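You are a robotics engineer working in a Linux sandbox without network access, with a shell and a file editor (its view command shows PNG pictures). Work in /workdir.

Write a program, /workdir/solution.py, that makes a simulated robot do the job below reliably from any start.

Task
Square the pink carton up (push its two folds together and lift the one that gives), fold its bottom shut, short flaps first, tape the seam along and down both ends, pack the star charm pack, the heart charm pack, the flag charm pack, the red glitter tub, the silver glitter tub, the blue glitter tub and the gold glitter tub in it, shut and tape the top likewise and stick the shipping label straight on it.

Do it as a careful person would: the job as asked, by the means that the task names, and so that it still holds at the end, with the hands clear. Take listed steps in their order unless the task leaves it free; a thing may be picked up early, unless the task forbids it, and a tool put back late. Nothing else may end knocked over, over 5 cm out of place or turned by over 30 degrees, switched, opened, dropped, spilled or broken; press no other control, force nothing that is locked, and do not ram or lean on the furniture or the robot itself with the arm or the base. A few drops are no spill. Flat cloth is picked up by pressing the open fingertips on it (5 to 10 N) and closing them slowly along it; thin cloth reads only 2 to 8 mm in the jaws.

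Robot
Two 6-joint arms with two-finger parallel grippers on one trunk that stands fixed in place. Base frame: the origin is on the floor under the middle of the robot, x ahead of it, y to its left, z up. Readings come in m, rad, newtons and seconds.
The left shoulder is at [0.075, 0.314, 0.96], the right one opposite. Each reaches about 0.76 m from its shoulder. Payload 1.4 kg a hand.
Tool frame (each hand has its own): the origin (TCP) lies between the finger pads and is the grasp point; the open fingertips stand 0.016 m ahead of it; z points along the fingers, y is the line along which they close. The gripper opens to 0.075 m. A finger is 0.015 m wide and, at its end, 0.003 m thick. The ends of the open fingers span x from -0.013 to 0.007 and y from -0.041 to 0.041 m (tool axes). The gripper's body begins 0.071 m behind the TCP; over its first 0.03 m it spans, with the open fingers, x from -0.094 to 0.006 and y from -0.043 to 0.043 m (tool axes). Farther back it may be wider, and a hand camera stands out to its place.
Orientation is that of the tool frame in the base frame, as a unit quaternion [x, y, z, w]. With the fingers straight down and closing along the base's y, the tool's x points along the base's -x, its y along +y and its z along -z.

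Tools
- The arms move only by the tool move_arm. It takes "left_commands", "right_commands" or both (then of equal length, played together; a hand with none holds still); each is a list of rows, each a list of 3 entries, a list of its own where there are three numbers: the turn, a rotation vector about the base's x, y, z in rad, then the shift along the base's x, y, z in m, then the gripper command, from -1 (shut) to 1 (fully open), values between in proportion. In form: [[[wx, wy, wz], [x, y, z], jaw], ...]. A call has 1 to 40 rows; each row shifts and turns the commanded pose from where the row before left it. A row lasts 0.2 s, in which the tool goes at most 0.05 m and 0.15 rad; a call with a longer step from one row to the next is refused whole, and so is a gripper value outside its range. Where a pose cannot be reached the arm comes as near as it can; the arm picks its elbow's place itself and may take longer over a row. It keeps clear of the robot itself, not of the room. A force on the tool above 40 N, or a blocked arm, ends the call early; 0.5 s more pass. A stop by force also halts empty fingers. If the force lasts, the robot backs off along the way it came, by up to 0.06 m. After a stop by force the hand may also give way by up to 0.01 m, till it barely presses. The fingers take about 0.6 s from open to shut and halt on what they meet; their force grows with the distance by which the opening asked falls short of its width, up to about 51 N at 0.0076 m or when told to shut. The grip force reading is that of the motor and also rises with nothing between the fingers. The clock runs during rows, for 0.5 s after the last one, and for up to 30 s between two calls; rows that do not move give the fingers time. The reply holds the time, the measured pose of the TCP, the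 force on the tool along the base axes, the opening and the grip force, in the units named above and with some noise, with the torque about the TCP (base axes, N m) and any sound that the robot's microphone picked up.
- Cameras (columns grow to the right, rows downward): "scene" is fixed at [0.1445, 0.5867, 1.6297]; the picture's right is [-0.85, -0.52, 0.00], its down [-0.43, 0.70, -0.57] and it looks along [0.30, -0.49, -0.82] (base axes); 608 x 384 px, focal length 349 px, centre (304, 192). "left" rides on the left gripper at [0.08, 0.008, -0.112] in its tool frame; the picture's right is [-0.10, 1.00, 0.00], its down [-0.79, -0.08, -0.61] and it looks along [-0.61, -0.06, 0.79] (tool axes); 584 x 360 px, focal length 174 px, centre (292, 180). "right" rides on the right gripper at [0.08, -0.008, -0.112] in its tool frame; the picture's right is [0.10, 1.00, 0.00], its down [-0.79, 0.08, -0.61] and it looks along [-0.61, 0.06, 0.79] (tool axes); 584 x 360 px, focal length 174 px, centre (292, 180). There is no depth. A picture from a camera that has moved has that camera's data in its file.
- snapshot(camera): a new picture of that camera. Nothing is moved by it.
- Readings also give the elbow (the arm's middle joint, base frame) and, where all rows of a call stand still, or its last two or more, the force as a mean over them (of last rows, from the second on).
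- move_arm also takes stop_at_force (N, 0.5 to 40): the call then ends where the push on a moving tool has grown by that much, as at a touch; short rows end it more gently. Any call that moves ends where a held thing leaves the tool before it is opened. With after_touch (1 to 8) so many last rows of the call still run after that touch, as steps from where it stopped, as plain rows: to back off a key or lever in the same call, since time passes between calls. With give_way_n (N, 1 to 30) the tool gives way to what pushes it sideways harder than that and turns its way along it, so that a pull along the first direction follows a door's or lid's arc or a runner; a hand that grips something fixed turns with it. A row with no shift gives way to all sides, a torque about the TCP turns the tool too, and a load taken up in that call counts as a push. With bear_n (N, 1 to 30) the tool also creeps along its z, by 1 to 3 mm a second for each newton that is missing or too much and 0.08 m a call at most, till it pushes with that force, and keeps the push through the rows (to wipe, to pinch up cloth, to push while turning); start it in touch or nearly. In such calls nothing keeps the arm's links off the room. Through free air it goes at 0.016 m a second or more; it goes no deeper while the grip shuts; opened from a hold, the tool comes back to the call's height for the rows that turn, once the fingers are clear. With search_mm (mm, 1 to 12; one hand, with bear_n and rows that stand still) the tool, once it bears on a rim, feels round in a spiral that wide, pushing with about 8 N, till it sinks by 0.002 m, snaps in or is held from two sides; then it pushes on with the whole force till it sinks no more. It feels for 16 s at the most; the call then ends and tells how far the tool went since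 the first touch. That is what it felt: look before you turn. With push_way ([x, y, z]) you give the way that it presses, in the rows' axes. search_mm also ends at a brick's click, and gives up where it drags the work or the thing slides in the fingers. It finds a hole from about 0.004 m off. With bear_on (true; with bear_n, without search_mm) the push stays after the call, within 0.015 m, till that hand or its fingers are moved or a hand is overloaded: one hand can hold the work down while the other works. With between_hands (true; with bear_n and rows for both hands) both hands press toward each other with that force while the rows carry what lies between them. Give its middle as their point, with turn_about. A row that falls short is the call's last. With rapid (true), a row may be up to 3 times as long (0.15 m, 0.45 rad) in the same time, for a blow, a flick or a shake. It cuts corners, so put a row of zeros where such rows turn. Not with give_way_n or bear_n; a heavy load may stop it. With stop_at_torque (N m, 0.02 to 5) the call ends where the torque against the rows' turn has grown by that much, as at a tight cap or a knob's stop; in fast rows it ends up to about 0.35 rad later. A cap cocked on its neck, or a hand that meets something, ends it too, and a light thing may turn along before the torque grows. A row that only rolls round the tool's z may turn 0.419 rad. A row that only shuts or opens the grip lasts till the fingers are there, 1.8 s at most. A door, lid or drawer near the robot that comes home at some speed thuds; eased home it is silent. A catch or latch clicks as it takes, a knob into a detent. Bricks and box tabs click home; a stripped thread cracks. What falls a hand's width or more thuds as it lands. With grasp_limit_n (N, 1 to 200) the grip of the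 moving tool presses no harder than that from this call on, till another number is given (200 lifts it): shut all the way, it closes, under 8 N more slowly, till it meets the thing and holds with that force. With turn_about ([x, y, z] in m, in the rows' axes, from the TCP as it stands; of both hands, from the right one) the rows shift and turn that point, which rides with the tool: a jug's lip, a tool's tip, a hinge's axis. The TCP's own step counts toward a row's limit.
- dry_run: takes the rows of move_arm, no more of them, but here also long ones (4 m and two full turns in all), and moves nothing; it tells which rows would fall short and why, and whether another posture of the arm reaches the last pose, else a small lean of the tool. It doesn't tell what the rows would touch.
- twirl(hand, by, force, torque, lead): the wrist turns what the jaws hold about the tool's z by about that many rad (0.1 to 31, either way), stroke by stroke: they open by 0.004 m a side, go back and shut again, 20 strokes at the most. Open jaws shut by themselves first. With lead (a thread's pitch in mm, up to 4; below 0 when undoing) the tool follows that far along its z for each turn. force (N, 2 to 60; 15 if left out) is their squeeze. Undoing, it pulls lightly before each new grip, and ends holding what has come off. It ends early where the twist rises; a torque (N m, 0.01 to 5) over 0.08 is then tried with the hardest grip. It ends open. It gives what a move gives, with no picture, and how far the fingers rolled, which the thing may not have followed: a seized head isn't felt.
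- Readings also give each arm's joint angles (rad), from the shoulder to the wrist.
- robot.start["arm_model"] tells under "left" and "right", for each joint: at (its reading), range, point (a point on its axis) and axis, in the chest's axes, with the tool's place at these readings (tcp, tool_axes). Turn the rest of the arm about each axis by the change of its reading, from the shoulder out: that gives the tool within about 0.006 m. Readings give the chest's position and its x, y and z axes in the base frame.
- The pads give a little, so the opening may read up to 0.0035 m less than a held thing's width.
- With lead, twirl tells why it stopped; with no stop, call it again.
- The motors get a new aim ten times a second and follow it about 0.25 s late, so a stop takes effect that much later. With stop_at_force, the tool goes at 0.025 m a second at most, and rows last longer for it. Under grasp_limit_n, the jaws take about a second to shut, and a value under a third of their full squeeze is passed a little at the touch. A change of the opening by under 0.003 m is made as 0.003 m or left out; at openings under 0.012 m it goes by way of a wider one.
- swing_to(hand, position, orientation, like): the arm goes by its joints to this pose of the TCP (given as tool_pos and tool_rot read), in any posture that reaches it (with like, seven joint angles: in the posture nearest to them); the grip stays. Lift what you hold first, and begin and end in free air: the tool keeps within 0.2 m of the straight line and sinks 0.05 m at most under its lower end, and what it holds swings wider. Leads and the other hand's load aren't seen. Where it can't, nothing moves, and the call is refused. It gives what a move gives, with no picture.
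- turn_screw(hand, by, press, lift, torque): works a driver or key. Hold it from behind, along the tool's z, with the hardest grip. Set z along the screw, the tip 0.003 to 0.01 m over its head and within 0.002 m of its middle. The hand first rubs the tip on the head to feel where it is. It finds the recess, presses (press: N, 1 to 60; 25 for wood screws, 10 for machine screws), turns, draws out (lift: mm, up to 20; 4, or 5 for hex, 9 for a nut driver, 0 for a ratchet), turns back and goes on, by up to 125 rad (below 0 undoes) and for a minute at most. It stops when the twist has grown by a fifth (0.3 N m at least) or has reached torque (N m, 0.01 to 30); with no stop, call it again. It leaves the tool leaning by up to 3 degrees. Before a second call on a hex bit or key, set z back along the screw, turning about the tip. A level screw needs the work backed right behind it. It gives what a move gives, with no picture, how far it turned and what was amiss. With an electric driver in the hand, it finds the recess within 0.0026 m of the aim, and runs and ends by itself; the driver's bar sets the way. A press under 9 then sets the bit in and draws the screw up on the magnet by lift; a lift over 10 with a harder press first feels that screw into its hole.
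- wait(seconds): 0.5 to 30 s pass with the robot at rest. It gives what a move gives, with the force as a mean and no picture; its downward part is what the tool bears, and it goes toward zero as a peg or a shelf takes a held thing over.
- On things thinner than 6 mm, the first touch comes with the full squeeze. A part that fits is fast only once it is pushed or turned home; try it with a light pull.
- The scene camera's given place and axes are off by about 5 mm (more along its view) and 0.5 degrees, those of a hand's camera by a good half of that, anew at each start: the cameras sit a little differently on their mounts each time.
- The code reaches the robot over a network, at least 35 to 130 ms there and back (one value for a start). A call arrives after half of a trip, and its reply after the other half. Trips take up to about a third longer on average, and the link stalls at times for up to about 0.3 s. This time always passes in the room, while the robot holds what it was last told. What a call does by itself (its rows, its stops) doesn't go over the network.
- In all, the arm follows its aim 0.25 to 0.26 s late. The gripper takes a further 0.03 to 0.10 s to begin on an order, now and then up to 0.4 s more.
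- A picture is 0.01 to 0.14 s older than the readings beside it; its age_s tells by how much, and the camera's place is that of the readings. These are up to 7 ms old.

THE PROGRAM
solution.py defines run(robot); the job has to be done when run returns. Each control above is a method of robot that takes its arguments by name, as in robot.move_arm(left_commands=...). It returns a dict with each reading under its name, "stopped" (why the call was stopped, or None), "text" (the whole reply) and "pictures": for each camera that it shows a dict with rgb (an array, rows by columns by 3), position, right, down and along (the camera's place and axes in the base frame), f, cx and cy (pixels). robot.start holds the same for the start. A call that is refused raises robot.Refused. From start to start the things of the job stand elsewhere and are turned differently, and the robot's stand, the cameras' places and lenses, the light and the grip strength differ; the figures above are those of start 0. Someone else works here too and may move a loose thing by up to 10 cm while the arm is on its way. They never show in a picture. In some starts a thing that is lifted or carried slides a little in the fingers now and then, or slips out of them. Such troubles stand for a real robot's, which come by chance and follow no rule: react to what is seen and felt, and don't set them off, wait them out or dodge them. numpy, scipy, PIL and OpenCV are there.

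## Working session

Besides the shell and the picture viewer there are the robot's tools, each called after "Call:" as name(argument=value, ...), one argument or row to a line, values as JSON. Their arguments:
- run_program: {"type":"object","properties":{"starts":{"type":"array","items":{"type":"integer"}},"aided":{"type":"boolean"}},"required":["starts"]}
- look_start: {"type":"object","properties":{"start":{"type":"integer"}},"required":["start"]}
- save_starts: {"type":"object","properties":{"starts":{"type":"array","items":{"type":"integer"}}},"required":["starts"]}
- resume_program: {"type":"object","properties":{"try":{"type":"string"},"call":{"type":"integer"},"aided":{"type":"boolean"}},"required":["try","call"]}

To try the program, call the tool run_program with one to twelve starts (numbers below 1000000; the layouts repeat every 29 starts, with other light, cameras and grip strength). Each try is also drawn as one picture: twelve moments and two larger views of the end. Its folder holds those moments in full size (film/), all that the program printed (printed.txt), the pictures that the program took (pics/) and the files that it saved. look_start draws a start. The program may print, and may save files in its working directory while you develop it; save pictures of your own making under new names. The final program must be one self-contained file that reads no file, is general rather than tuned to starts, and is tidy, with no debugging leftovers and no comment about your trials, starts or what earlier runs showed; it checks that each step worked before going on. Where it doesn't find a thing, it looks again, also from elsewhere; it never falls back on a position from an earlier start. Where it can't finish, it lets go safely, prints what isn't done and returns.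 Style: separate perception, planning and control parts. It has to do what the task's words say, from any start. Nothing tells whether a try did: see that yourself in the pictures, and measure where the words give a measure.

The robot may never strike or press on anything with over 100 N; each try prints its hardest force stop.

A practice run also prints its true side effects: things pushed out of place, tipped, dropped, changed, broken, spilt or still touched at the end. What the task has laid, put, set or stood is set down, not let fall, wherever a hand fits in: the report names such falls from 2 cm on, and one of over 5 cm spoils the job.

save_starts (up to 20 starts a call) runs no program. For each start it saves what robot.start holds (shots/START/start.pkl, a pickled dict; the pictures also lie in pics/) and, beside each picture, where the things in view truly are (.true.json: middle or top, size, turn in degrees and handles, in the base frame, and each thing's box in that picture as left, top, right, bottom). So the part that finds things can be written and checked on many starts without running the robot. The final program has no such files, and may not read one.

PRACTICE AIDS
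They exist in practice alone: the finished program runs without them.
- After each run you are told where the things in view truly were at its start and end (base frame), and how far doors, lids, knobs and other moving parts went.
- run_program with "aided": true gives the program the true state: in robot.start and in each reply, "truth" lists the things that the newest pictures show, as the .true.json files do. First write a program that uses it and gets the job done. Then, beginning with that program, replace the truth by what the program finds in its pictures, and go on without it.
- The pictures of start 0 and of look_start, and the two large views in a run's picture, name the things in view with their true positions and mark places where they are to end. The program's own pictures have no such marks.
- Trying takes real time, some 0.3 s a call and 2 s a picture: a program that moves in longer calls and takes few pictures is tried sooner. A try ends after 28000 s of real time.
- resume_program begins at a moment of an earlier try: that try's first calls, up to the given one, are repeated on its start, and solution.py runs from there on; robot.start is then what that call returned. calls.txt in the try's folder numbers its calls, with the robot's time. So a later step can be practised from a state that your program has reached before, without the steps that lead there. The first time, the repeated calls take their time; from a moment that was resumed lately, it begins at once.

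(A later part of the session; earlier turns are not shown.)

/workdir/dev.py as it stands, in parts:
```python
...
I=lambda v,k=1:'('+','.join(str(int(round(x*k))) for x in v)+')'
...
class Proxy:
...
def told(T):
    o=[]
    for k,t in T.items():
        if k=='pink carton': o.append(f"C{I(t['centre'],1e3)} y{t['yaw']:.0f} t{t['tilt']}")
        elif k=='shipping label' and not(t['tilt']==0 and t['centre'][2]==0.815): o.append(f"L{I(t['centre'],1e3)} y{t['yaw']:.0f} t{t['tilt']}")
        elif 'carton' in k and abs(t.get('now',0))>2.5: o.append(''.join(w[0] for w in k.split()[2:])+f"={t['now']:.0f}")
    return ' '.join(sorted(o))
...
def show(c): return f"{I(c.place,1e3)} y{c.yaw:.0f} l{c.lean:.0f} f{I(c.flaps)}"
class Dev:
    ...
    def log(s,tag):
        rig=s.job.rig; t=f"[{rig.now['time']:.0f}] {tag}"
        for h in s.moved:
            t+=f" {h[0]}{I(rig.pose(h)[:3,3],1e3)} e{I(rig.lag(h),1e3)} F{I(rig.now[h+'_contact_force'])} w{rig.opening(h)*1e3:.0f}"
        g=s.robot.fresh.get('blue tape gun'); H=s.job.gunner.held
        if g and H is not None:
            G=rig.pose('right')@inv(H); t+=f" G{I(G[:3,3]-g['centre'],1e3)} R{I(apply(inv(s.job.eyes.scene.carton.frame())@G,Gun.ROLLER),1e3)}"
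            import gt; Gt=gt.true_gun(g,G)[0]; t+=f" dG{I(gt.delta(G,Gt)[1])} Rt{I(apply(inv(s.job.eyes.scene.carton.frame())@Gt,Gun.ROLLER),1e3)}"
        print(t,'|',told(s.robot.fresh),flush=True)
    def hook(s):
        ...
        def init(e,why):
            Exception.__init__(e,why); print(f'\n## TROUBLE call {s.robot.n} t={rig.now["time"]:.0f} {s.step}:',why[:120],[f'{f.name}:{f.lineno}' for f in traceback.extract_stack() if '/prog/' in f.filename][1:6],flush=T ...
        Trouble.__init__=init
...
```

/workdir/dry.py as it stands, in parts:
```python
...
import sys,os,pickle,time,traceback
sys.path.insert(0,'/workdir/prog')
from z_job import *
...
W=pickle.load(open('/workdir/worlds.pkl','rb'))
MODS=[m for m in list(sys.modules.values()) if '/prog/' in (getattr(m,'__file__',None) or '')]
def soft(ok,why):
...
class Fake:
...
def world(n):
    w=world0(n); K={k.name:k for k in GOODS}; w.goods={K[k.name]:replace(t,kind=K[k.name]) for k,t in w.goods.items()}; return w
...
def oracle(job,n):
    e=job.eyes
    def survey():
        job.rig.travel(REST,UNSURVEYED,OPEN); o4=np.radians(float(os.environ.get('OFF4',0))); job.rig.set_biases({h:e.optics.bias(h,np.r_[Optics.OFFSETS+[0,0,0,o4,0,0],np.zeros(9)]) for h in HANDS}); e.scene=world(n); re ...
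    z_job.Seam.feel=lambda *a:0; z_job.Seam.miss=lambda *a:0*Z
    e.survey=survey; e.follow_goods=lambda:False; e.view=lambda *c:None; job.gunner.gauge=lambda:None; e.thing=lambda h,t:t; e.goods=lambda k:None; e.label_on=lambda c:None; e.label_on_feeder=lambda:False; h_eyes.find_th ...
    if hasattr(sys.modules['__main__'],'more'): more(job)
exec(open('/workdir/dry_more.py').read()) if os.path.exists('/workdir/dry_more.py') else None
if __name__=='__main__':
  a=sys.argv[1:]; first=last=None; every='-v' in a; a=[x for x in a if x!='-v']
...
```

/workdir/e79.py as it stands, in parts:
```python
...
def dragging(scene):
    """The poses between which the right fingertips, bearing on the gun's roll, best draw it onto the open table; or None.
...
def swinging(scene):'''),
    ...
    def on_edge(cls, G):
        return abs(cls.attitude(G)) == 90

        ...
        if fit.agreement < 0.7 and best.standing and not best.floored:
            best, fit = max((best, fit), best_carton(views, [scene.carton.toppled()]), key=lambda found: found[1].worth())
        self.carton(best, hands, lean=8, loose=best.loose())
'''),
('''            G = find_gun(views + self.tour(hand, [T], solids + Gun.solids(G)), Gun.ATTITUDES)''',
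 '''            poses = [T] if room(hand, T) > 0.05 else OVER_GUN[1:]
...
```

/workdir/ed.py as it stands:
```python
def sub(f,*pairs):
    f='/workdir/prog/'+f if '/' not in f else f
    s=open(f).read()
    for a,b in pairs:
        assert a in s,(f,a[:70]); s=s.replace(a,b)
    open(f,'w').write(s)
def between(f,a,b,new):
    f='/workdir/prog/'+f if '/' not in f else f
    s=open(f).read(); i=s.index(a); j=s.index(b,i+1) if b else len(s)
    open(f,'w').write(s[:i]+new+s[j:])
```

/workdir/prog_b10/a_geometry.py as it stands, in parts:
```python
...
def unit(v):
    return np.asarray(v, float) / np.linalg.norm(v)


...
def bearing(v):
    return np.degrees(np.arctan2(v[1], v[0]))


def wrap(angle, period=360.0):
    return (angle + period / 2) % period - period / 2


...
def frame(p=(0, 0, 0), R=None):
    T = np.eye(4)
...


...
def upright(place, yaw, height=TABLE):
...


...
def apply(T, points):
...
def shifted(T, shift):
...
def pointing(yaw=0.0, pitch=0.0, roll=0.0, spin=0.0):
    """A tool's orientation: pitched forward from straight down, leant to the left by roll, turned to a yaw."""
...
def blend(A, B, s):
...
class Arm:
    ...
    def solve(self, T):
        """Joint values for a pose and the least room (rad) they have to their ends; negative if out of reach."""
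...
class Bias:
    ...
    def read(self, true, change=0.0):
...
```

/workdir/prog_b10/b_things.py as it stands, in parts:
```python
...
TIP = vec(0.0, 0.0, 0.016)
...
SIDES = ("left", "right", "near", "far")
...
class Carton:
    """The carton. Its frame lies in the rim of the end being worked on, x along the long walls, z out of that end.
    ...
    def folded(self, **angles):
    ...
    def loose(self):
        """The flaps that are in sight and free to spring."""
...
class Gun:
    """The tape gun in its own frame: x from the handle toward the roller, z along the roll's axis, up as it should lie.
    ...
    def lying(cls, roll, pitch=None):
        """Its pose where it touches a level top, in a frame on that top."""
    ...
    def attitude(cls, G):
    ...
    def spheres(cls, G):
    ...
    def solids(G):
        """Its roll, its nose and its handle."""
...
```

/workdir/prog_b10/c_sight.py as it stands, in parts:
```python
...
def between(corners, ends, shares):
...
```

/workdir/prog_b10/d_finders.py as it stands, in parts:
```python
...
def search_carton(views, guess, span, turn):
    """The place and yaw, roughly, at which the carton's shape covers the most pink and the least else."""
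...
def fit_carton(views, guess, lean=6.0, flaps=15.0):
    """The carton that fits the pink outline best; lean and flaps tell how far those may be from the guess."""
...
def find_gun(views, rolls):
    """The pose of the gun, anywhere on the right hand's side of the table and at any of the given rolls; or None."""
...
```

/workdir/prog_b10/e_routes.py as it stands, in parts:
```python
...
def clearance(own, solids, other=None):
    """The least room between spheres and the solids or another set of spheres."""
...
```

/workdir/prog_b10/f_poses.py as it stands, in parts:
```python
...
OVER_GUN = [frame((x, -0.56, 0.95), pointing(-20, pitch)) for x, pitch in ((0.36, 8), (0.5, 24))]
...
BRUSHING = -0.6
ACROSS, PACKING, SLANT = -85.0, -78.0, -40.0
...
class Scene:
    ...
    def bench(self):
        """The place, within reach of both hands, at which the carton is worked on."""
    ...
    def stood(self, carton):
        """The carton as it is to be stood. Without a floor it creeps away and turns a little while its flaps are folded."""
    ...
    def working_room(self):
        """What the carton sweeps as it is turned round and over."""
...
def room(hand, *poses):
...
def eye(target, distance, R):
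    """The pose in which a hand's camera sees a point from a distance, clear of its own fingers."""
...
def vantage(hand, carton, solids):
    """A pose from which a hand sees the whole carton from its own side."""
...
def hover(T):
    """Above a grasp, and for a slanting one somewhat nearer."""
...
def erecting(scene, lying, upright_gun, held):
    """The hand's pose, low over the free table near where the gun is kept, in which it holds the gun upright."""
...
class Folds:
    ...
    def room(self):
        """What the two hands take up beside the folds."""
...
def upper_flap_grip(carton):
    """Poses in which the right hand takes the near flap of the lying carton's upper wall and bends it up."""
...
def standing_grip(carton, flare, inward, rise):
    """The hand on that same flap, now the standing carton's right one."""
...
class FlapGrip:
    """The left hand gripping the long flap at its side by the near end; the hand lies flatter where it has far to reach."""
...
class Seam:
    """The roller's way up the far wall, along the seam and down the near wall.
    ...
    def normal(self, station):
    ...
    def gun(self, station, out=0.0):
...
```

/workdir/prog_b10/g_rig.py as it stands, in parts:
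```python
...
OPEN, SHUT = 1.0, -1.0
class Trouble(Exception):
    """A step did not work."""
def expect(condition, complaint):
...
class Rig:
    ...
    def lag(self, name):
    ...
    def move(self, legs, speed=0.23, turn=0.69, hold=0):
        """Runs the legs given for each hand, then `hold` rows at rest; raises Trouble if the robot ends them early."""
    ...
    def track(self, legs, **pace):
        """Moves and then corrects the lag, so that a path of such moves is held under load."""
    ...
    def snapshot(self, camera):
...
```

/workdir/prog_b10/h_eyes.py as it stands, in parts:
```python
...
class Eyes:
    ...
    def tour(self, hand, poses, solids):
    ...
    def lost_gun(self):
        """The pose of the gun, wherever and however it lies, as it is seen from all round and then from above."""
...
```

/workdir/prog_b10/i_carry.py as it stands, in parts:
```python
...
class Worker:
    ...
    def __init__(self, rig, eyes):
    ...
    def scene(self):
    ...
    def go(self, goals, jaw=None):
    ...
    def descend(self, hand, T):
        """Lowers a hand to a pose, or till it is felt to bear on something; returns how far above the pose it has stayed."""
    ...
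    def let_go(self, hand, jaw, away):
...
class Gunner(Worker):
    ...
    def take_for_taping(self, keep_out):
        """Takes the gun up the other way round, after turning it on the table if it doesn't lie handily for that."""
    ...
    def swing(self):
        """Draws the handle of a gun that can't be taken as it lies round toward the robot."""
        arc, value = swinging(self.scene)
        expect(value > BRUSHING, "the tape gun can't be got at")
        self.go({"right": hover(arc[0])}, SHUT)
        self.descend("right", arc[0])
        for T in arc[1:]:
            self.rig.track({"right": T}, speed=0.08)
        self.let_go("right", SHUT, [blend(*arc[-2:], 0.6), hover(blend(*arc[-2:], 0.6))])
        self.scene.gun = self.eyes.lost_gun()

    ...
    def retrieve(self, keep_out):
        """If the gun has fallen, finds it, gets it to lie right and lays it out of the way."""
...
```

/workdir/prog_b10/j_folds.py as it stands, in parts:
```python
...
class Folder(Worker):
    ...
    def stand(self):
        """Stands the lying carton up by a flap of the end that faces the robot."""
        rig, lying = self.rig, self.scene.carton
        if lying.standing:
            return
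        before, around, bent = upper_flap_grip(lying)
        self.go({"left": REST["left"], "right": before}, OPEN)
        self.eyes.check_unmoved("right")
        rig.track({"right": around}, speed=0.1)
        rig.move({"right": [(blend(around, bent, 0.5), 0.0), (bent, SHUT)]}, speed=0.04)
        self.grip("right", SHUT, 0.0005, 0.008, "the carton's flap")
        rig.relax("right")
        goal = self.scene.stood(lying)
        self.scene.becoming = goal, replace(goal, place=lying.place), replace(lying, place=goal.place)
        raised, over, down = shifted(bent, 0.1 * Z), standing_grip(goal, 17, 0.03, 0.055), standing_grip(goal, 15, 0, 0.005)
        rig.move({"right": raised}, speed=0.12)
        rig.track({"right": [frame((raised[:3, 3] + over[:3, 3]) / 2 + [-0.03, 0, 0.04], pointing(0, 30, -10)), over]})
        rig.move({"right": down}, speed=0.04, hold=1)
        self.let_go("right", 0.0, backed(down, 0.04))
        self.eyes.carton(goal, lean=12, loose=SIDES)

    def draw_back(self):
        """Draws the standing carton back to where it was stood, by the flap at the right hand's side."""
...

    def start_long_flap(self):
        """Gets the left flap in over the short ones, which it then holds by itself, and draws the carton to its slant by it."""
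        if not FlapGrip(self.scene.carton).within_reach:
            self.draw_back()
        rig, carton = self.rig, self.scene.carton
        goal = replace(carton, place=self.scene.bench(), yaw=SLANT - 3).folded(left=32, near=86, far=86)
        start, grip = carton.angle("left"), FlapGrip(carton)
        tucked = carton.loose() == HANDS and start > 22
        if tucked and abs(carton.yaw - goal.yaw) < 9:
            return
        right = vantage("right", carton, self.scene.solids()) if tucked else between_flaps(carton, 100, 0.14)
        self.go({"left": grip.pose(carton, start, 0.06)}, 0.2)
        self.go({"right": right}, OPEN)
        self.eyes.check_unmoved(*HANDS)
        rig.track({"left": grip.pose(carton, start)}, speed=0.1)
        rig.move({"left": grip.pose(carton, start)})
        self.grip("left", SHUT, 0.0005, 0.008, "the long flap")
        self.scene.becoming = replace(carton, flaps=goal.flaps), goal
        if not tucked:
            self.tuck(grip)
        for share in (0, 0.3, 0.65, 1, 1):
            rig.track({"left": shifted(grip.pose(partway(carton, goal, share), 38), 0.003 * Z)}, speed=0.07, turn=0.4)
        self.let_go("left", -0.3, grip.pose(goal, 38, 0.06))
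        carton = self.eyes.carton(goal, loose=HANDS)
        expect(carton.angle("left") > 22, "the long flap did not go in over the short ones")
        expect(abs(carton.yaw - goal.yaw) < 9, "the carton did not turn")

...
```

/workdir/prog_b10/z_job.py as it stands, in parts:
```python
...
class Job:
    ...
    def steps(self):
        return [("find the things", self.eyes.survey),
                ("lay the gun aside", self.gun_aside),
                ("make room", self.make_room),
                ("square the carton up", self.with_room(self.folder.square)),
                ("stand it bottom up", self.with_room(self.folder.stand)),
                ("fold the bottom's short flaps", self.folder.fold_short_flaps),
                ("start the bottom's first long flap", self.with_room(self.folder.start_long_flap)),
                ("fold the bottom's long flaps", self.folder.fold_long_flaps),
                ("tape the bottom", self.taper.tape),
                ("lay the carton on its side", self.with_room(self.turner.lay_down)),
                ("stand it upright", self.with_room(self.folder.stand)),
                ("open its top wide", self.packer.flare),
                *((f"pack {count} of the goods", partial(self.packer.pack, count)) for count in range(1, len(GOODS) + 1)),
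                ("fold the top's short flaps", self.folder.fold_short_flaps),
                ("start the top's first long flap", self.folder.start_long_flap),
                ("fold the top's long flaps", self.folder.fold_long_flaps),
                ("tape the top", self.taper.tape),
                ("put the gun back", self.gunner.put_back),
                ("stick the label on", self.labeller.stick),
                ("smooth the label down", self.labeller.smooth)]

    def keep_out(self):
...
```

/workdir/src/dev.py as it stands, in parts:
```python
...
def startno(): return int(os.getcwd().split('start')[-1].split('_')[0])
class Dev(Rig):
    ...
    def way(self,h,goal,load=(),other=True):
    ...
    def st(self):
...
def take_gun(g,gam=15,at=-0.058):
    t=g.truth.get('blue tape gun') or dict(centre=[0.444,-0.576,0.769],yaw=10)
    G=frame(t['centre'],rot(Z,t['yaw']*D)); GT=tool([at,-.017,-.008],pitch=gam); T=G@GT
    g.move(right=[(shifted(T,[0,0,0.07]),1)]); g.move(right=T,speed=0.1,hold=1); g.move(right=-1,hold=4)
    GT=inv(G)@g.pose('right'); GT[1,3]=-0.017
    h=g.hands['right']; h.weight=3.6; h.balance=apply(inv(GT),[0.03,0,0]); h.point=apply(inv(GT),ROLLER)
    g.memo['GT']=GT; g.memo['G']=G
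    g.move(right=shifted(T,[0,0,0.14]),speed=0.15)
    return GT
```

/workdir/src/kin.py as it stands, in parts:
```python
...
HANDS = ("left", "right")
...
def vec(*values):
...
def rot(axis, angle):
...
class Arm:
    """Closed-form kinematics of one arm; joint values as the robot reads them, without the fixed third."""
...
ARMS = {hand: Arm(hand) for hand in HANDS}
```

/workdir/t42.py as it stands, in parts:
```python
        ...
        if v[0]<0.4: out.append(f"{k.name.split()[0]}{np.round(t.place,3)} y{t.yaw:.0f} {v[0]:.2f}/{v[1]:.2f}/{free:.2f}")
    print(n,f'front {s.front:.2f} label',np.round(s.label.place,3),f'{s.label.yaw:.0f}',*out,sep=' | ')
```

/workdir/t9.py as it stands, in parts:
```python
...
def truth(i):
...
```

```bash
cd /workdir && python3 - <<'E'
s=open('e79.py').read()
i=s.index("('''            G = find_gun(views + self.tour(hand, [T]")
s=s[:i]+'''("""            G = find_gun(views + self.tour(hand, [T], solids""","""            hand, T = (hand, T) if room(hand, T) > 0.05 else ("right", OVER_GUN[1])
            G = find_gun(views + self.tour(hand, [T], solids"""))
'''
s=s.replace("key=lambda found: found[1].worth())","key=lambda found: found[1].worth)")
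s+='''
sub('c_sight.py',("""    count: int
""","""    count: int

    @property
    def worth(self):
        return self.count * self.agreement
"""))
sub('d_finders.py',("""def flap_angle(""","""def best_carton(views, shapes):
    \\"\\"\\"The carton, and its fit, in that one of several shapes which is best seen in its place or some way off.\\"\\"\\"
    found = [fit_carton(views, guess, 12, [12 if side in shape.loose() else 1 for side in SIDES])
             for shape in shapes for guess in (shape, search_carton(views, shape, 0.12, 45))]
    return max(found, key=lambda option: option[1].worth)


def flap_angle("""))
sub('j_folds.py',("""        if self.jammed:
            self.draw_back()
        rig, carton = self.rig, self.scene.carton
        if not carton.floored and""","""        self.stand()
        if self.jammed:
            self.draw_back()
        rig, carton = self.rig, self.scene.carton
        if not carton.floored and"""),
("""        if not FlapGrip(self.scene.carton).within_reach:""","""        self.stand()
        if not FlapGrip(self.scene.carton).within_reach:"""))
between('i_carry.py',"    def swing(self):","    def tip(self","""    def swing(self, arc):
        self.go({"right": hover(arc[0])}, SHUT)
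        self.descend("right", arc[0])
        for T in arc[1:]:
            self.rig.track({"right": T}, speed=0.08)
        self.let_go("right", SHUT, [blend(*arc[-2:], 0.6), hover(blend(*arc[-2:], 0.6))])

    def drag(self, start, end):
        rig, push = self.rig, (-5 if Gun.on_edge(self.scene.gun) else -10) * Z
        self.go({"right": shifted(start, 0.04 * Z)}, SHUT)
        rig.track({"right": shifted(start, 0.012 * Z)}, speed=0.1)
        rig.move({"right": (start, push)}, speed=0.04)
        for share in (0.3, 0.65, 1.0):
            rig.move({"right": (blend(start, end, share), push + 0.4 * abs(push[2]) * unit((end - start)[:3, 3]))}, speed=0.06)
        self.let_go("right", SHUT, shifted(end, 0.04 * Z))

    def coax(self):
        \\"\\"\\"Draws a gun that can't be taken as it lies onto the open table, or swings its handle round toward the robot.\\"\\"\\"
        arc, value = swinging(self.scene)
        path = dragging(self.scene) if value < 0.2 or Gun.on_edge(self.scene.gun) else None
        if path is not None:
            self.drag(*path)
        else:
            expect(value > BRUSHING, "the tape gun can't be got at")
            self.swing(arc)
        self.scene.gun = self.eyes.lost_gun()

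""")
sub('i_carry.py',("""                self.swing()
                continue""","""                self.coax()
                continue"""),("""                self.swing()
            else:""","""                self.coax()
            else:"""))
'''
open('e79.py','w').write(s)
E
python3 e79.py && cat > t91.py <<'E'
"""Monte Carlo of the gun retrieval planners with ideal outcomes"""
import sys
A=sys.argv[1:]; sys.argv=['x']
exec(open('dry.py').read().split("if __name__")[0].replace("/workdir/prog'",f"/workdir/{A[0]}'").replace("'/prog/' in (getattr",f"'/{A[0]}/' in (getattr"))
def scene_for(k):
    s=world(k); s.carton=Carton(s.bench(),SLANT-2,0.0).folded(left=50,right=44,near=88,far=88); s.goods={}; return s
def gun_at(hub,yaw,att):
    G=upright((0,0),yaw)@Gun.lying(att); return shifted(G,vec(*(hub-apply(G,Gun.HUB)[:2]),0))
def chain(k,G):
    for h in HANDS: ARMS[h].base=Arm(h).base
    r=Fake(k); job=r.job=Job(r); oracle(job,k); job.eyes.survey(); s=job.eyes.scene=scene_for(k); s.gun=None; g=job.gunner; g.berth=s.home; T={'G':G}; log=[]
    job.eyes.lost_gun=lambda:T['G']; job.eyes.gun=lambda guess:None
    g.take=lambda grip:None
    def put(G): s.gun=T['G']=G; log.append('put')
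    g.put=put
    def tip(plan): s.gun=T['G']=plan.rest; log.append('tip')
    g.tip=tip
    def swung(arc):
        G=T['G']; hub=apply(G,Gun.HUB); a=wrap(bearing(apply(arc[-1],TIP)-hub)-bearing(apply(arc[1],TIP)-hub))
        s.gun=T['G']=frame(hub,rot(Z,a))@frame(-hub)@G; log.append('swing%d'%a)
    if hasattr(g,'coax'):
        g.swing=swung
        def drag(a,b):
            G=T['G']; d=(b-a)[:3,3]; hub=apply(G,Gun.HUB)[:2]+d[:2]
            T['G']=gun_at(hub,bearing(G[:,0]),0 if d@G[:3,2]<0 else 180) if Gun.on_edge(G) else shifted(G,d); log.append('drag'+('E%d'%Gun.attitude(T['G']) if Gun.on_edge(G) else ''))
        g.drag=drag
    else:
        def old():
            arc,v=swinging(s)
            if v<=BRUSHING: raise Trouble("can't be got at")
            swung(arc)
        g.swing=old
    why=''
    for attempt in range(3):
        try:
            g.retrieve(job.keep_out()); g.take_for_taping(s.working_room()); return True,log,why
        except Trouble as e: why=str(e); log.append('!')
    return False,log,why
if __name__=='__main__':
    rng=np.random.default_rng(int(A[1])); ok=n=0; t0=time.time()
    while time.time()-t0<float(A[2]):
        k=rng.choice(sorted(W)); s=scene_for(k); att=rng.choice([0,0,0,180,180,-90,-90,90]); yaw=rng.normal(95,40); hub=vec(s.front+rng.uniform(0.12,0.32),rng.uniform(-0.62,-0.38))
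        G=gun_at(hub,yaw,att)
        if clearance(Gun.spheres(G),s.solids('table','gun'))<-0.008: continue
        good,log,why=chain(k,G); ok+=good; n+=1
        print('OK  ' if good else 'FAIL',k,f'front {s.front:.2f}',hub,int(yaw),att,*log,'' if good else why,flush=True)
    print(ok,n)
E
export OMP_NUM_THREADS=1; (python3 t91.py prog 1 70 > /tmp/new.txt 2>&1 & python3 t91.py prog_b10 1 70 > /tmp/old.txt 2>&1; wait); echo NEW; cut -c1-150 /tmp/new.txt | tail -50; echo OLD; cut -c1-150 /tmp/old.txt | grep -v ^OK | tail -30
```

```text
NEW
OK   22 front 0.33 [ 0.483 -0.392] 127 180 swing-48 tip tip put 
OK   10 front 0.33 [ 0.62  -0.522] 112 0 drag swing-64 put 
OK   58 front 0.29 [ 0.557 -0.491] 106 180 swing63 swing32 drag swing32 tip tip put 
OK   78 front 0.33 [ 0.515 -0.511] 88 0 swing-64 put 
OK   142 front 0.29 [ 0.447 -0.557] 83 0 put 
OK   0 front 0.29 [ 0.503 -0.385] 83 -90 tip put 
OK   72 front 0.34 [ 0.481 -0.47 ] 103 0 put 
OK   22 front 0.33 [ 0.637 -0.61 ] 176 -90 dragE0 drag swing64 put 
OK   66 front 0.38 [ 0.51  -0.466] 29 180 tip tip put 
OK   77 front 0.33 [ 0.506 -0.418] 67 -90 tip put 
OK   27 front 0.37 [ 0.645 -0.584] 98 180 drag swing-64 tip tip put 
OK   25 front 0.24 [ 0.515 -0.574] 130 -90 swing-64 dragE180 tip tip put 
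OK   27 front 0.37 [ 0.51  -0.415] 74 -90 tip put 
OK   61 front 0.24 [ 0.452 -0.554] 94 -90 swing64 dragE0 swing-63 put 
OK   131 front 0.33 [ 0.594 -0.419] 105 0 drag put 
OK   142 front 0.29 [ 0.534 -0.427] 76 0 put 
OK   78 front 0.33 [ 0.459 -0.458] 125 180 swing-63 swing-63 tip tip put 
OK   22 front 0.33 [ 0.631 -0.462] 35 90 tip put 
OK   16 front 0.34 [ 0.491 -0.53 ] 122 0 swing-64 put 
OK   72 front 0.34 [ 0.494 -0.525] 113 0 swing-64 put 
OK   24 front 0.38 [ 0.582 -0.595] 84 0 drag swing-64 put 
OK   18 front 0.29 [ 0.551 -0.463] 96 -90 dragE0 drag swing-64 put 
OK   6 front 0.24 [ 0.484 -0.426] 129 180 tip tip put 
OK   2 front 0.24 [ 0.373 -0.558] 90 0 put 
OK   131 front 0.33 [ 0.476 -0.53 ] 129 -90 dragE0 swing-63 swing-64 put 
OK   1 front 0.33 [ 0.545 -0.479] 113 180 swing-64 tip tip put 
OK   22 front 0.33 [ 0.527 -0.512] 34 -90 tip put 
OK   27 front 0.37 [ 0.535 -0.552] 54 0 swing-64 put 
OK   7 front 0.21 [ 0.449 -0.387] 74 0 put 
OK   128 front 0.29 [ 0.558 -0.477] 106 -90 dragE180 swing-64 tip tip put 
OK   2 front 0.24 [ 0.385 -0.499] 153 180 tip tip put 
OK   10 front 0.33 [ 0.608 -0.494] 78 -90 dragE180 tip tip put 
OK   131 front 0.33 [ 0.53  -0.549] 48 0 swing-64 put 
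OK   2 front 0.24 [ 0.553 -0.47 ] 101 -90 dragE180 tip tip put 
OK   78 front 0.33 [ 0.516 -0.525] 85 -90 dragE180 swing-64 tip tip put 
OK   78 front 0.33 [ 0.53  -0.528] 89 0 swing-64 put 
OK   77 front 0.33 [ 0.543 -0.57 ] 48 0 swing-64 put 
OK   19 front 0.33 [ 0.575 -0.427] 130 0 swing-64 swing-63 put 
OK   66 front 0.38 [ 0.65  -0.614] 32 -90 swing-64 tip put 
OK   4 front 0.23 [ 0.449 -0.589] 133 180 swing-63 tip tip put 
OK   18 front 0.29 [ 0.484 -0.43 ] 139 0 put 
OK   27 front 0.37 [ 0.64  -0.476] 168 180 drag swing-63 swing-64 tip tip put 
42 42
OLD
FAIL 10 front 0.33 [ 0.62  -0.522] 112 0 ! ! ! can't be got at
FAIL 58 front 0.29 [ 0.557 -0.491] 106 180 swing48 ! ! ! can't be got at
FAIL 22 front 0.33 [ 0.637 -0.61 ] 176 -90 ! ! ! can't be got at
FAIL 27 front 0.37 [ 0.645 -0.584] 98 180 ! ! ! can't be got at
FAIL 25 front 0.24 [ 0.515 -0.574] 130 -90 ! ! ! can't be got at
FAIL 131 front 0.33 [ 0.594 -0.419] 105 0 ! ! ! can't be got at
FAIL 24 front 0.38 [ 0.582 -0.595] 84 0 ! ! ! can't be got at
FAIL 19 front 0.33 [ 0.575 -0.427] 130 0 ! ! ! can't be got at
FAIL 27 front 0.37 [ 0.64  -0.476] 168 180 ! ! ! can't be got at
FAIL 22 front 0.33 [ 0.644 -0.583] 77 180 ! ! ! can't be got at
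FAIL 61 front 0.24 [ 0.501 -0.554] 83 180 swing64 swing-48 swing48 swing-48 swing48 swing-48 swing48 swing-48 ! swing48 swing-48 swing48 swing-48 swin
FAIL 58 front 0.29 [ 0.597 -0.391] 49 180 swing48 swing-47 swing48 swing-48 swing48 swing-48 swing48 swing-48 ! swing48 swing-48 swing47 swing-48 swin
36 48
```

```bash
cd /workdir && sed -i 's/if value < 0.2 or Gun.on_edge/if value < 0.31 or Gun.on_edge/' prog/i_carry.py && cat > probe80.py <<'E'
import sys,os
sys.path.insert(0,'/workdir')
from dev import *
PLAN={172:[('erect',0.95)],187:[('',0),('erect',0.7),('ready',0.4)],199:[('',0),('erect',0.85),('ready',0.6)],174:[('erect',0.9),('ready',0.2),('erect',0.6)],
      179:[('ready',0.35),('erect',0.9),('erect',0.75)],183:[('ready',0.75),('erect',0.95),('ready',0.15)],201:[('erect',0.9),('ready',0.5),('erect',0.5)],207:[('erect',0.95),('ready',0.3),('erect',0.8)]}
def run(robot,n=None,hook=None):
    plan=PLAN[n or startno()]
    P=Proxy(robot); job=Job(P); rig=job.rig; gunner=job.gunner; st={'drop':None}
    if hook: hook(job)
    def say(tag): print(f"[{rig.now['time']:.0f}] {tag}",flush=True)
    def true():
        g=P.truth.get('blue tape gun',{}); return f"true {I(g.get('centre',[0]),1e3)} y{g.get('yaw')} t{g.get('tilt')}"
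    move=rig.move
    def moved(legs,**k):
        if st['drop'] and traceback.extract_stack()[-2].name=='travel':
            way,share,st['drop']=legs['right'],st['drop'],None; move({'right':way[:max(1,round(share*len(way)))]})
            say('DROP'); move({'right':0.3},hold=2); move({'right':SHUT},hold=2); raise Trouble('forced')
        move(legs,**k)
    rig.move=moved
    lost=job.eyes.lost_gun
    def lost_gun():
        G=lost(); say(f"gun {I(G[:3,3],1e3)} y{bearing(G[:,0]):.0f} a{Gun.attitude(G)} {true()}"); return G
    job.eyes.lost_gun=lost_gun
    over=h_eyes.overhead
    def overhead(place,solids):
        hand,T=over(place,solids)
        if room(hand,T)<=0.05: say(f'overhead far {I(place,1e3)}')
        return hand,T
    h_eyes.overhead=overhead
    for name in ('swing','drag','tip'):
        def wrapped(*a,name=name,f=getattr(gunner,name)):
            print('  ',name,I((a[1]-a[0])[:2,3],1e3) if name=='drag' else '',end=' '); f(*a)
        setattr(gunner,name,wrapped)
    anew=job.eyes.carton_anew
    def carton_anew(hands):
        anew(hands)
        if not job.eyes.scene.carton.standing: say('lying '+show(job.eyes.scene.carton)+' '+told(P.fresh))
    job.eyes.carton_anew=carton_anew
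    def trial(carry,share):
        first=[1]
        def step():
            scene=job.eyes.scene
            if gunner.held is None:
                job.taper.go({"left": vantage("left", scene.carton, scene.solids())}); gunner.take_for_taping(scene.working_room())
            if first:
                first.pop(); ready=Seam(scene.carton).gun(Seam.READY)
                st['drop']=share if carry=='erect' else None; job.taper.go({"right": erecting(scene, gunner.berth, ready, gunner.held)})
                st['drop']=share or 0.5; job.taper.go({"right": ready @ gunner.held})
            say('RECOVERED')
        return step
    steps=job.steps(); steps=steps[:[w for w,_ in steps].index('tape the bottom')]
    steps+=[('x',trial(*p)) for p in plan]+[('put',lambda:gunner.put(gunner.berth))]
    job.steps=lambda:steps
    if (n or startno())==172:
        tuck=job.folder.tuck
        def peeking(legs,**k):
            moved(legs,**k)
            if any(f.name=='start_long_flap' for f in traceback.extract_stack()) and st.get('n',0)<26:
                st['n']=st.get('n',0)+1; P.snapshot(camera='scene'); f=[f for f in traceback.extract_stack() if f.name in('tuck','start_long_flap')][-1]
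                say(f"{f.lineno} l{I(rig.lag('left'),1e3)} r{I(rig.lag('right'),1e3)} {told(P.fresh)}")
        rig.move=peeking
    def init(e,why):
        Exception.__init__(e,why)
        if why!='forced': print(f'## c{P.n}',[f'{f.name}:{f.lineno}' for f in traceback.extract_stack() if '/prog/' in f.filename][2:7],flush=True)
    Trouble.__init__=init
    job.run()
    print('\n'*30)
E
cat > t92.py <<'E'
from dry import *
import probe80
def fresh(k):
    for h in HANDS: ARMS[h].base=Arm(h).base
    r=Fake(k); job=r.job=Job(r); oracle(job,k); job.eyes.survey(); return r,job,job.eyes.scene
def gun_at(hub,yaw,att):
    G=upright((0,0),yaw)@Gun.lying(att); return shifted(G,vec(*(hub-apply(G,Gun.HUB)[:2]),0))
for k,hub,yaw,att in ((10,(.62,-.52),112,0),(22,(.637,-.61),176,-90),(10,(.608,-.494),78,-90),(27,(.68,-.44),101,0),(0,(.42,-.33),175,-90)):
    r,job,s=fresh(k); s.carton=Carton(s.bench(),SLANT-2,0.0).folded(left=50,right=44,near=88,far=88); s.goods={}; s.gun=gun_at(vec(*hub),yaw,att); job.eyes.lost_gun=lambda:s.gun
    p=dragging(s); r.worst={}; job.gunner.coax(); print(k,None if p is None else (p[1]-p[0])[:2,3],', '.join(f'{k} {v:.3f}@{w}' for k,(v,w) in r.worst.items()))
for k,place,yaw in ((27,(.542,-.231),-35),(27,(.4,-.2),-85),(7,(.45,-.25),-45)):
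    r,job,s=fresh(k); s.goods={}; s.gun=gun_at(vec(s.front+0.15,-0.6),20,0); s.carton=Carton(vec(*place),yaw,0.0,standing=False).folded(left=12,near=86,far=66); r.worst={}
    job.folder.start_long_flap(); print(k,', '.join(f'{k} {v:.3f}@{w}' for k,(v,w) in r.worst.items()))
print(Carton(vec(.5,-.165),-41,0.).folded(near=80,far=70).toppled())
for h in HANDS: ARMS[h].base=Arm(h).base
r=Fake(27)
def hook(job):
    r.job=job; oracle(job,27); job.eyes.carton_anew=lambda h:None; job.eyes.lost_gun=lambda:gun_at(vec(.52,-.5),10,0); job.gunner.holds=lambda:False
probe80.Proxy.snapshot=lambda s,camera:None
probe80.run(r,179,hook)
E
OMP_NUM_THREADS=1 timeout 200 python3 t92.py 2>&1 | grep -v "^$\|heard" | cut -c1-220 | tail -32
```

```text
10 [-0.116  0.031] room l 0.531@drag:330, clutter 0.090@drag:332, things 0.039@drag:334, room r 0.321@drag:330, carton 0.149@drag:330, arms 0.504@drag:330
22 [0.006 0.08 ] room l 0.531@drag:330, clutter 0.109@drag:332, things -0.011@drag:334, room r 0.355@drag:330, carton 0.213@drag:330, arms 0.498@drag:330
10 [-0.078  0.017] room l 0.531@drag:330, clutter 0.122@drag:330, things 0.017@drag:332, room r 0.574@drag:330, carton 0.135@drag:330, arms 0.504@drag:330
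27 [-0.12  0.  ] room l 0.531@drag:330, clutter 0.008@drag:331/r13, things 0.025@drag:334, room r 0.475@drag:330, carton 0.082@drag:330, arms 0.503@drag:330
0 [-0.007 -0.08 ] room l 0.531@drag:330, clutter 0.091@let_go:50, things 0.023@drag:334, room r 0.642@drag:330, carton 0.046@drag:330, arms 0.492@drag:330
Traceback (most recent call last):
  File "/workdir/t92.py", line 13, in <module>
    job.folder.start_long_flap(); print(k,', '.join(f'{k} {v:.3f}@{w}' for k,(v,w) in r.worst.items()))
    ~~~~~~~~~~~~~~~~~~~~~~~~~~^^
  File "/workdir/prog/j_folds.py", line 196, in start_long_flap
    self.stand()
    ~~~~~~~~~~^^
  File "/workdir/prog/j_folds.py", line 84, in stand
    self.go({"left": REST["left"], "right": before}, OPEN)
    ~~~~~~~^^^^^^^^^^^^^^^^^^^^^^^^^^^^^^^^^^^^^^^^^^^^^^^
  File "/workdir/prog/i_carry.py", line 19, in go
    self.rig.travel(goals, self.scene.solids(), jaw)
    ~~~~~~~~~~~~~~~^^^^^^^^^^^^^^^^^^^^^^^^^^^^^^^^^
  File "/workdir/prog/g_rig.py", line 216, in travel
    expect(room(name, goal) > 0, f"the {name} hand can't reach where it has to go")
    ~~~~~~^^^^^^^^^^^^^^^^^^^^^^^^^^^^^^^^^^^^^^^^^^^^^^^^^^^^^^^^^^^^^^^^^^^^^^^^^
  File "/workdir/dry.py", line 10, in soft
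    if not ok and ('reach' in why or 'room' in why or 'in the way' in why or 'got at' in why or 'brought' in why): raise Trouble(why)
                                                                                                                   ^^^^^^^^^^^^^^^^^^
g_rig.Trouble: the right hand can't reach where it has to go
```

```bash
cd /workdir && cat > t93.py <<'E'
from dry import *
F=frame(R=rot(Z,180)); s=world(27)
for place,yaw in (((.542,-.231),-35),((.5,-.26),-41),((.4,-.3),-41),((.45,-.22),-60),((.4,-.18),-85),((.33,-.18),-85),((.5,-.2),-90)):
    c=Carton(vec(*place),yaw,0.0,standing=False).folded(left=12,near=86,far=66); P=upper_flap_grip(c); goal=s.stood(c); E=[standing_grip(goal,17,0.03,0.055),standing_grip(goal,15,0,0.005)]
    print(place,yaw,[[round(room('right',T@f),2) for T in (*P,shifted(P[2],0.1*Z),*E)] for f in (np.eye(4),F)],ARMS['right'].solve(P[0])[0],ARMS['right'].solve(P[0]@F)[0],ARMS['right'].solve(E[0])[0])
print(Arm.LIMITS if hasattr(Arm,'LIMITS') else '')
E
python3 t93.py | sed 's/np.float64//g'; grep -n "class Arm" -A48 prog/a_geometry.py | grep -n -i "limit\|low\|high\|range" | head
```

```text
(0.542, -0.231) -35 [[(-0.73), (-0.59), (-0.6), (-0.6), (0.35), (0.43)], [(0.64), (0.86), (0.74), (0.36), (0.33), (0.49)]] [-0.332  0.203  1.991  0.721  0.905 -2.784] [-0.391  0.522  1.544  0.894  0.893  0.283] [0.223 0.15  1.513 1.183 1.588 1.626]
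(0.5, -0.26) -41 [[(-0.73), (-0.57), (-0.58), (-0.58), (0.35), (0.43)], [(0.72), (0.88), (0.83), (0.45), (0.33), (0.49)]] [-0.437  0.015  2.202  0.697  0.905 -2.784] [-0.505  0.336  1.815  0.817  0.891  0.273] [0.223 0.15  1.513 1.183 1.588 1.626]
(0.4, -0.3) -41 [[(-0.96), (-0.97), (-0.99), (-0.99), (0.35), (0.43)], [(0.52), (0.82), (0.67), (0.28), (0.33), (0.49)]] [-0.813 -0.128  2.329  1.022  0.877  3.014] [-0.785  0.195  1.993  1.011  0.875 -0.09 ] [0.223 0.15  1.513 1.183 1.588 1.626]
(0.45, -0.22) -60 [[(0.05), (0.14), (0.14), (0.14), (0.35), (0.43)], [(0.58), (0.53), (0.61), (0.78), (0.33), (0.49)]] [-0.025 -0.604  2.676  0.449  1.229 -2.008] [-0.379 -0.273  2.476  0.459  1.042  0.8  ] [0.223 0.15  1.513 1.183 1.588 1.626]
(0.4, -0.18) -85 [[(0.45), (0.37), (0.46), (0.72), (0.35), (0.43)], [(0.17), (0.2), (0.25), (0.25), (0.33), (0.49)]] [ 0.992 -0.492  2.604  0.551  2.101 -0.798] [ 0.499 -0.87   2.758  0.598  1.831  1.893] [0.223 0.15  1.513 1.183 1.588 1.626]
(0.33, -0.18) -85 [[(0.46), (0.3), (0.41), (0.46), (0.35), (0.43)], [(-0.35), (-0.01), (-0.02), (-0.02), (0.33), (0.49)]] [ 1.41  -0.537  2.597  0.878  2.243 -0.32 ] [ 1.059 -1.116  2.755  1.061  2.13   2.413] [0.223 0.15  1.513 1.183 1.588 1.626]
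(0.5, -0.2) -90 [[(0.63), (0.63), (0.7), (0.9), (0.35), (0.43)], [(0.27), (0.31), (0.31), (0.31), (0.33), (0.49)]] [ 0.633 -0.179  2.425  0.301  1.961 -1.058] [ 0.278 -0.371  2.573  0.26   1.748  1.786] [0.223 0.15  1.513 1.183 1.588 1.626]

4:130-    LOW = vec(-2.583, -1.536, 0.035, -1.536, 0.035, -2.059)
5:131-    HIGH = vec(3.019, 2.059, 3.054, 1.536, 3.107, 2.059)
```

```bash
cd /workdir && cat > e80.py <<'E'
from ed import *
sub('j_folds.py',
('''        """Stands the lying carton up by a flap of the end that faces the robot."""''',
 '''        """Stands the lying carton up by a flap of the end that faces the robot; if it lies askew, with the hand the other way round."""'''),
('''        before, around, bent = upper_flap_grip(lying)
''','''        spin, roll = (frame(R=rot(Z, 180)), 10) if lying.yaw > ACROSS + 30 else (frame(), -10)
        before, around, bent = (T @ spin for T in upper_flap_grip(lying))
'''),
('''        raised, over, down = shifted(bent, 0.1 * Z), standing_grip(goal, 17, 0.03, 0.055), standing_grip(goal, 15, 0, 0.005)
''','''        raised, over, down = shifted(bent, 0.1 * Z), standing_grip(goal, 17, 0.03, 0.055) @ spin, standing_grip(goal, 15, 0, 0.005) @ spin
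'''),
('pointing(0, 30, -10)), over])','pointing(0, 30, roll)), over])'))
E
python3 e80.py; OMP_NUM_THREADS=1 timeout 200 python3 t92.py 2>&1 | grep -v "^$\|heard" | cut -c1-220 | tail -26
```

```text
10 [-0.116  0.031] room l 0.531@drag:330, clutter 0.090@drag:332, things 0.039@drag:334, room r 0.321@drag:330, carton 0.149@drag:330, arms 0.504@drag:330
22 [0.006 0.08 ] room l 0.531@drag:330, clutter 0.109@drag:332, things -0.011@drag:334, room r 0.355@drag:330, carton 0.213@drag:330, arms 0.498@drag:330
10 [-0.078  0.017] room l 0.531@drag:330, clutter 0.122@drag:330, things 0.017@drag:332, room r 0.574@drag:330, carton 0.135@drag:330, arms 0.504@drag:330
27 [-0.12  0.  ] room l 0.531@drag:330, clutter 0.008@drag:331/r13, things 0.025@drag:334, room r 0.475@drag:330, carton 0.082@drag:330, arms 0.503@drag:330
0 [-0.007 -0.08 ] room l 0.531@drag:330, clutter 0.091@let_go:50, things 0.023@drag:334, room r 0.642@drag:330, carton 0.046@drag:330, arms 0.492@drag:330
Traceback (most recent call last):
  File "/workdir/t92.py", line 13, in <module>
    job.folder.start_long_flap(); print(k,', '.join(f'{k} {v:.3f}@{w}' for k,(v,w) in r.worst.items()))
    ~~~~~~~~~~~~~~~~~~~~~~~~~~^^
  File "/workdir/prog/j_folds.py", line 196, in start_long_flap
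    self.stand()
    ~~~~~~~~~~^^
  File "/workdir/prog/j_folds.py", line 84, in stand
    self.go({"left": REST["left"], "right": before}, OPEN)
    ~~~~~~~^^^^^^^^^^^^^^^^^^^^^^^^^^^^^^^^^^^^^^^^^^^^^^^
  File "/workdir/prog/i_carry.py", line 19, in go
    self.rig.travel(goals, self.scene.solids(), jaw)
    ~~~~~~~~~~~~~~~^^^^^^^^^^^^^^^^^^^^^^^^^^^^^^^^^
  File "/workdir/prog/g_rig.py", line 216, in travel
    expect(room(name, goal) > 0, f"the {name} hand can't reach where it has to go")
    ~~~~~~^^^^^^^^^^^^^^^^^^^^^^^^^^^^^^^^^^^^^^^^^^^^^^^^^^^^^^^^^^^^^^^^^^^^^^^^^
  File "/workdir/dry.py", line 10, in soft
    if not ok and ('reach' in why or 'room' in why or 'in the way' in why or 'got at' in why or 'brought' in why): raise Trouble(why)
                                                                                                                   ^^^^^^^^^^^^^^^^^^
g_rig.Trouble: the right hand can't reach where it has to go
Traceback (most recent call last):
  File "/workdir/e80.py", line 2, in <module>
    sub('j_folds.py',
    ~~~^^^^^^^^^^^^^^
    ('''        """Stands the lying carton up by a flap of the end that faces the robot."""''',
    ^^^^^^^^^^^^^^^^^^^^^^^^^^^^^^^^^^^^^^^^^^^^^^^^^^^^^^^^^^^^^^^^^^^^^^^^^^^^^^^^^^^^^^^^^^^
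    ...<7 lines>...
    '''),
    ^^^^^
    ('pointing(0, 30, -10)), over])','pointing(0, 30, roll)), over])'))
    ^^^^^^^^^^^^^^^^^^^^^^^^^^^^^^^^^^^^^^^^^^^^^^^^^^^^^^^^^^^^^^^^^^^
  File "/workdir/ed.py", line 5, in sub
    assert a in s,(f,a[:70]); s=s.replace(a,b)
           ^^^^^^
AssertionError: ('/workdir/prog/j_folds.py', 'pointing(0, 30, -10)), over])')
```

```bash
cd /workdir && sed -i "s/('pointing(0, 30, -10)), over\])','pointing(0, 30, roll)), over\])')/('pointing(0, 30, -10)), over]})','pointing(0, 30, roll)), over]})')/" e80.py && python3 e80.py; OMP_NUM_THREADS=1 timeout 200 python3 t92.py 2>&1 | grep -v "^$\|heard" | cut -c1-220 | tail -n +6 | tail -26
```

```text
      ! {'arm_model': {'left': {'at': [0.51714, 0.23335, 0.0, 1.65981, 1.24128, 1.56329, 0.50772], 'range': [[-2.58309, 3.01942], [-1.53589, 2.05949], [0.0, 0.0], [0.03491, 3.054
      ! {'arm_model': {'left': {'at': [0.51714, 0.23335, 0.0, 1.65981, 1.24128, 1.56329, 0.50772], 'range': [[-2.58309, 3.01942], [-1.53589, 2.05949], [0.0, 0.0], [0.03491, 3.054
      ! {'arm_model': {'left': {'at': [0.51714, 0.23335, 0.0, 1.65981, 1.24128, 1.56329, 0.50772], 'range': [[-2.58309, 3.01942], [-1.53589, 2.05949], [0.0, 0.0], [0.03491, 3.054
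      ! {'arm_model': {'left': {'at': [0.51714, 0.23335, 0.0, 1.65981, 1.24128, 1.56329, 0.50772], 'range': [[-2.58309, 3.01942], [-1.53589, 2.05949], [0.0, 0.0], [0.03491, 3.054
      ! {'arm_model': {'left': {'at': [0.51714, 0.23335, 0.0, 1.65981, 1.24128, 1.56329, 0.50772], 'range': [[-2.58309, 3.01942], [-1.53589, 2.05949], [0.0, 0.0], [0.03491, 3.054
      ! {'arm_model': {'left': {'at': [0.51714, 0.23335, 0.0, 1.65981, 1.24128, 1.56329, 0.50772], 'range': [[-2.58309, 3.01942], [-1.53589, 2.05949], [0.0, 0.0], [0.03491, 3.054
      ! {'arm_model': {'left': {'at': [0.51714, 0.23335, 0.0, 1.65981, 1.24128, 1.56329, 0.50772], 'range': [[-2.58309, 3.01942], [-1.53589, 2.05949], [0.0, 0.0], [0.03491, 3.054
      ! {'arm_model': {'left': {'at': [0.51714, 0.23335, 0.0, 1.65981, 1.24128, 1.56329, 0.50772], 'range': [[-2.58309, 3.01942], [-1.53589, 2.05949], [0.0, 0.0], [0.03491, 3.054
      ! {'arm_model': {'left': {'at': [0.51714, 0.23335, 0.0, 1.65981, 1.24128, 1.56329, 0.50772], 'range': [[-2.58309, 3.01942], [-1.53589, 2.05949], [0.0, 0.0], [0.03491, 3.054
      ! {'arm_model': {'left': {'at': [0.51714, 0.23335, 0.0, 1.65981, 1.24128, 1.56329, 0.50772], 'range': [[-2.58309, 3.01942], [-1.53589, 2.05949], [0.0, 0.0], [0.03491, 3.054
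      ! {'arm_model': {'left': {'at': [0.51714, 0.23335, 0.0, 1.65981, 1.24128, 1.56329, 0.50772], 'range': [[-2.58309, 3.01942], [-1.53589, 2.05949], [0.0, 0.0], [0.03491, 3.054
      ! {'arm_model': {'left': {'at': [0.51714, 0.23335, 0.0, 1.65981, 1.24128, 1.56329, 0.50772], 'range': [[-2.58309, 3.01942], [-1.53589, 2.05949], [0.0, 0.0], [0.03491, 3.054
      ! {'arm_model': {'left': {'at': [0.51714, 0.23335, 0.0, 1.65981, 1.24128, 1.56329, 0.50772], 'range': [[-2.58309, 3.01942], [-1.53589, 2.05949], [0.0, 0.0], [0.03491, 3.054
      ! {'arm_model': {'left': {'at': [0.51714, 0.23335, 0.0, 1.65981, 1.24128, 1.56329, 0.50772], 'range': [[-2.58309, 3.01942], [-1.53589, 2.05949], [0.0, 0.0], [0.03491, 3.054
      ! {'arm_model': {'left': {'at': [0.51714, 0.23335, 0.0, 1.65981, 1.24128, 1.56329, 0.50772], 'range': [[-2.58309, 3.01942], [-1.53589, 2.05949], [0.0, 0.0], [0.03491, 3.054
      ! {'arm_model': {'left': {'at': [0.51714, 0.23335, 0.0, 1.65981, 1.24128, 1.56329, 0.50772], 'range': [[-2.58309, 3.01942], [-1.53589, 2.05949], [0.0, 0.0], [0.03491, 3.054
      ! {'arm_model': {'left': {'at': [0.51714, 0.23335, 0.0, 1.65981, 1.24128, 1.56329, 0.50772], 'range': [[-2.58309, 3.01942], [-1.53589, 2.05949], [0.0, 0.0], [0.03491, 3.054
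[323] RECOVERED
      ! {'arm_model': {'left': {'at': [0.51714, 0.23335, 0.0, 1.65981, 1.24128, 1.56329, 0.50772], 'range': [[-2.58309, 3.01942], [-1.53589, 2.05949], [0.0, 0.0], [0.03491, 3.054
      ! {'arm_model': {'left': {'at': [0.51714, 0.23335, 0.0, 1.65981, 1.24128, 1.56329, 0.50772], 'range': [[-2.58309, 3.01942], [-1.53589, 2.05949], [0.0, 0.0], [0.03491, 3.054
      ! {'arm_model': {'left': {'at': [0.51714, 0.23335, 0.0, 1.65981, 1.24128, 1.56329, 0.50772], 'range': [[-2.58309, 3.01942], [-1.53589, 2.05949], [0.0, 0.0], [0.03491, 3.054
      ! {'arm_model': {'left': {'at': [0.51714, 0.23335, 0.0, 1.65981, 1.24128, 1.56329, 0.50772], 'range': [[-2.58309, 3.01942], [-1.53589, 2.05949], [0.0, 0.0], [0.03491, 3.054
      ! {'arm_model': {'left': {'at': [0.51714, 0.23335, 0.0, 1.65981, 1.24128, 1.56329, 0.50772], 'range': [[-2.58309, 3.01942], [-1.53589, 2.05949], [0.0, 0.0], [0.03491, 3.054
      ! {'arm_model': {'left': {'at': [0.51714, 0.23335, 0.0, 1.65981, 1.24128, 1.56329, 0.50772], 'range': [[-2.58309, 3.01942], [-1.53589, 2.05949], [0.0, 0.0], [0.03491, 3.054
      ! {'arm_model': {'left': {'at': [0.51714, 0.23335, 0.0, 1.65981, 1.24128, 1.56329, 0.50772], 'range': [[-2.58309, 3.01942], [-1.53589, 2.05949], [0.0, 0.0], [0.03491, 3.054
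      ! {'arm_model': {'left': {'at': [0.51714, 0.23335, 0.0, 1.65981, 1.24128, 1.56329, 0.50772], 'range': [[-2.58309, 3.01942], [-1.53589, 2.05949], [0.0, 0.0], [0.03491, 3.054
```

```bash
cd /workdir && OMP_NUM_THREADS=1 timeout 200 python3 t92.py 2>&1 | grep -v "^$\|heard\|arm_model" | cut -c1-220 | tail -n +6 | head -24
```

```text
27 room l 0.352@carton:52, clutter 0.122@stand:85, things 0.154@stand:87, carton 0.023@carton:52, room r 0.349@stand:95, arms 0.044@tuck:188
27 room l 0.352@carton:52, clutter 0.036@stand:87, things 0.338@stand:85, carton 0.022@carton:52, room r 0.290@stand:95, arms 0.044@tuck:188
7 room l 0.446@carton:52, clutter 0.083@tuck:191, things 0.141@stand:87, carton 0.027@stand:85, room r 0.360@let_go:51, arms 0.044@tuck:188
Carton(place=array([ 0.428, -0.248]), yaw=-41, lean=0.0, standing=False, floored=False, flaps=(10, 0, 80, 70))
[217] DROP
Trying again to x: forced.
[221] gun (484,-517,769) y10 a0 true (0) yNone tNone
[249] RECOVERED
[255] DROP
Trying again to x: forced.
[259] gun (484,-517,769) y10 a0 true (0) yNone tNone
[286] RECOVERED
[291] DROP
Trying again to x: forced.
[295] gun (484,-517,769) y10 a0 true (0) yNone tNone
[323] RECOVERED
```

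```bash
cd /workdir && cp probe80.py solution.py
```

```text
(no output)
```

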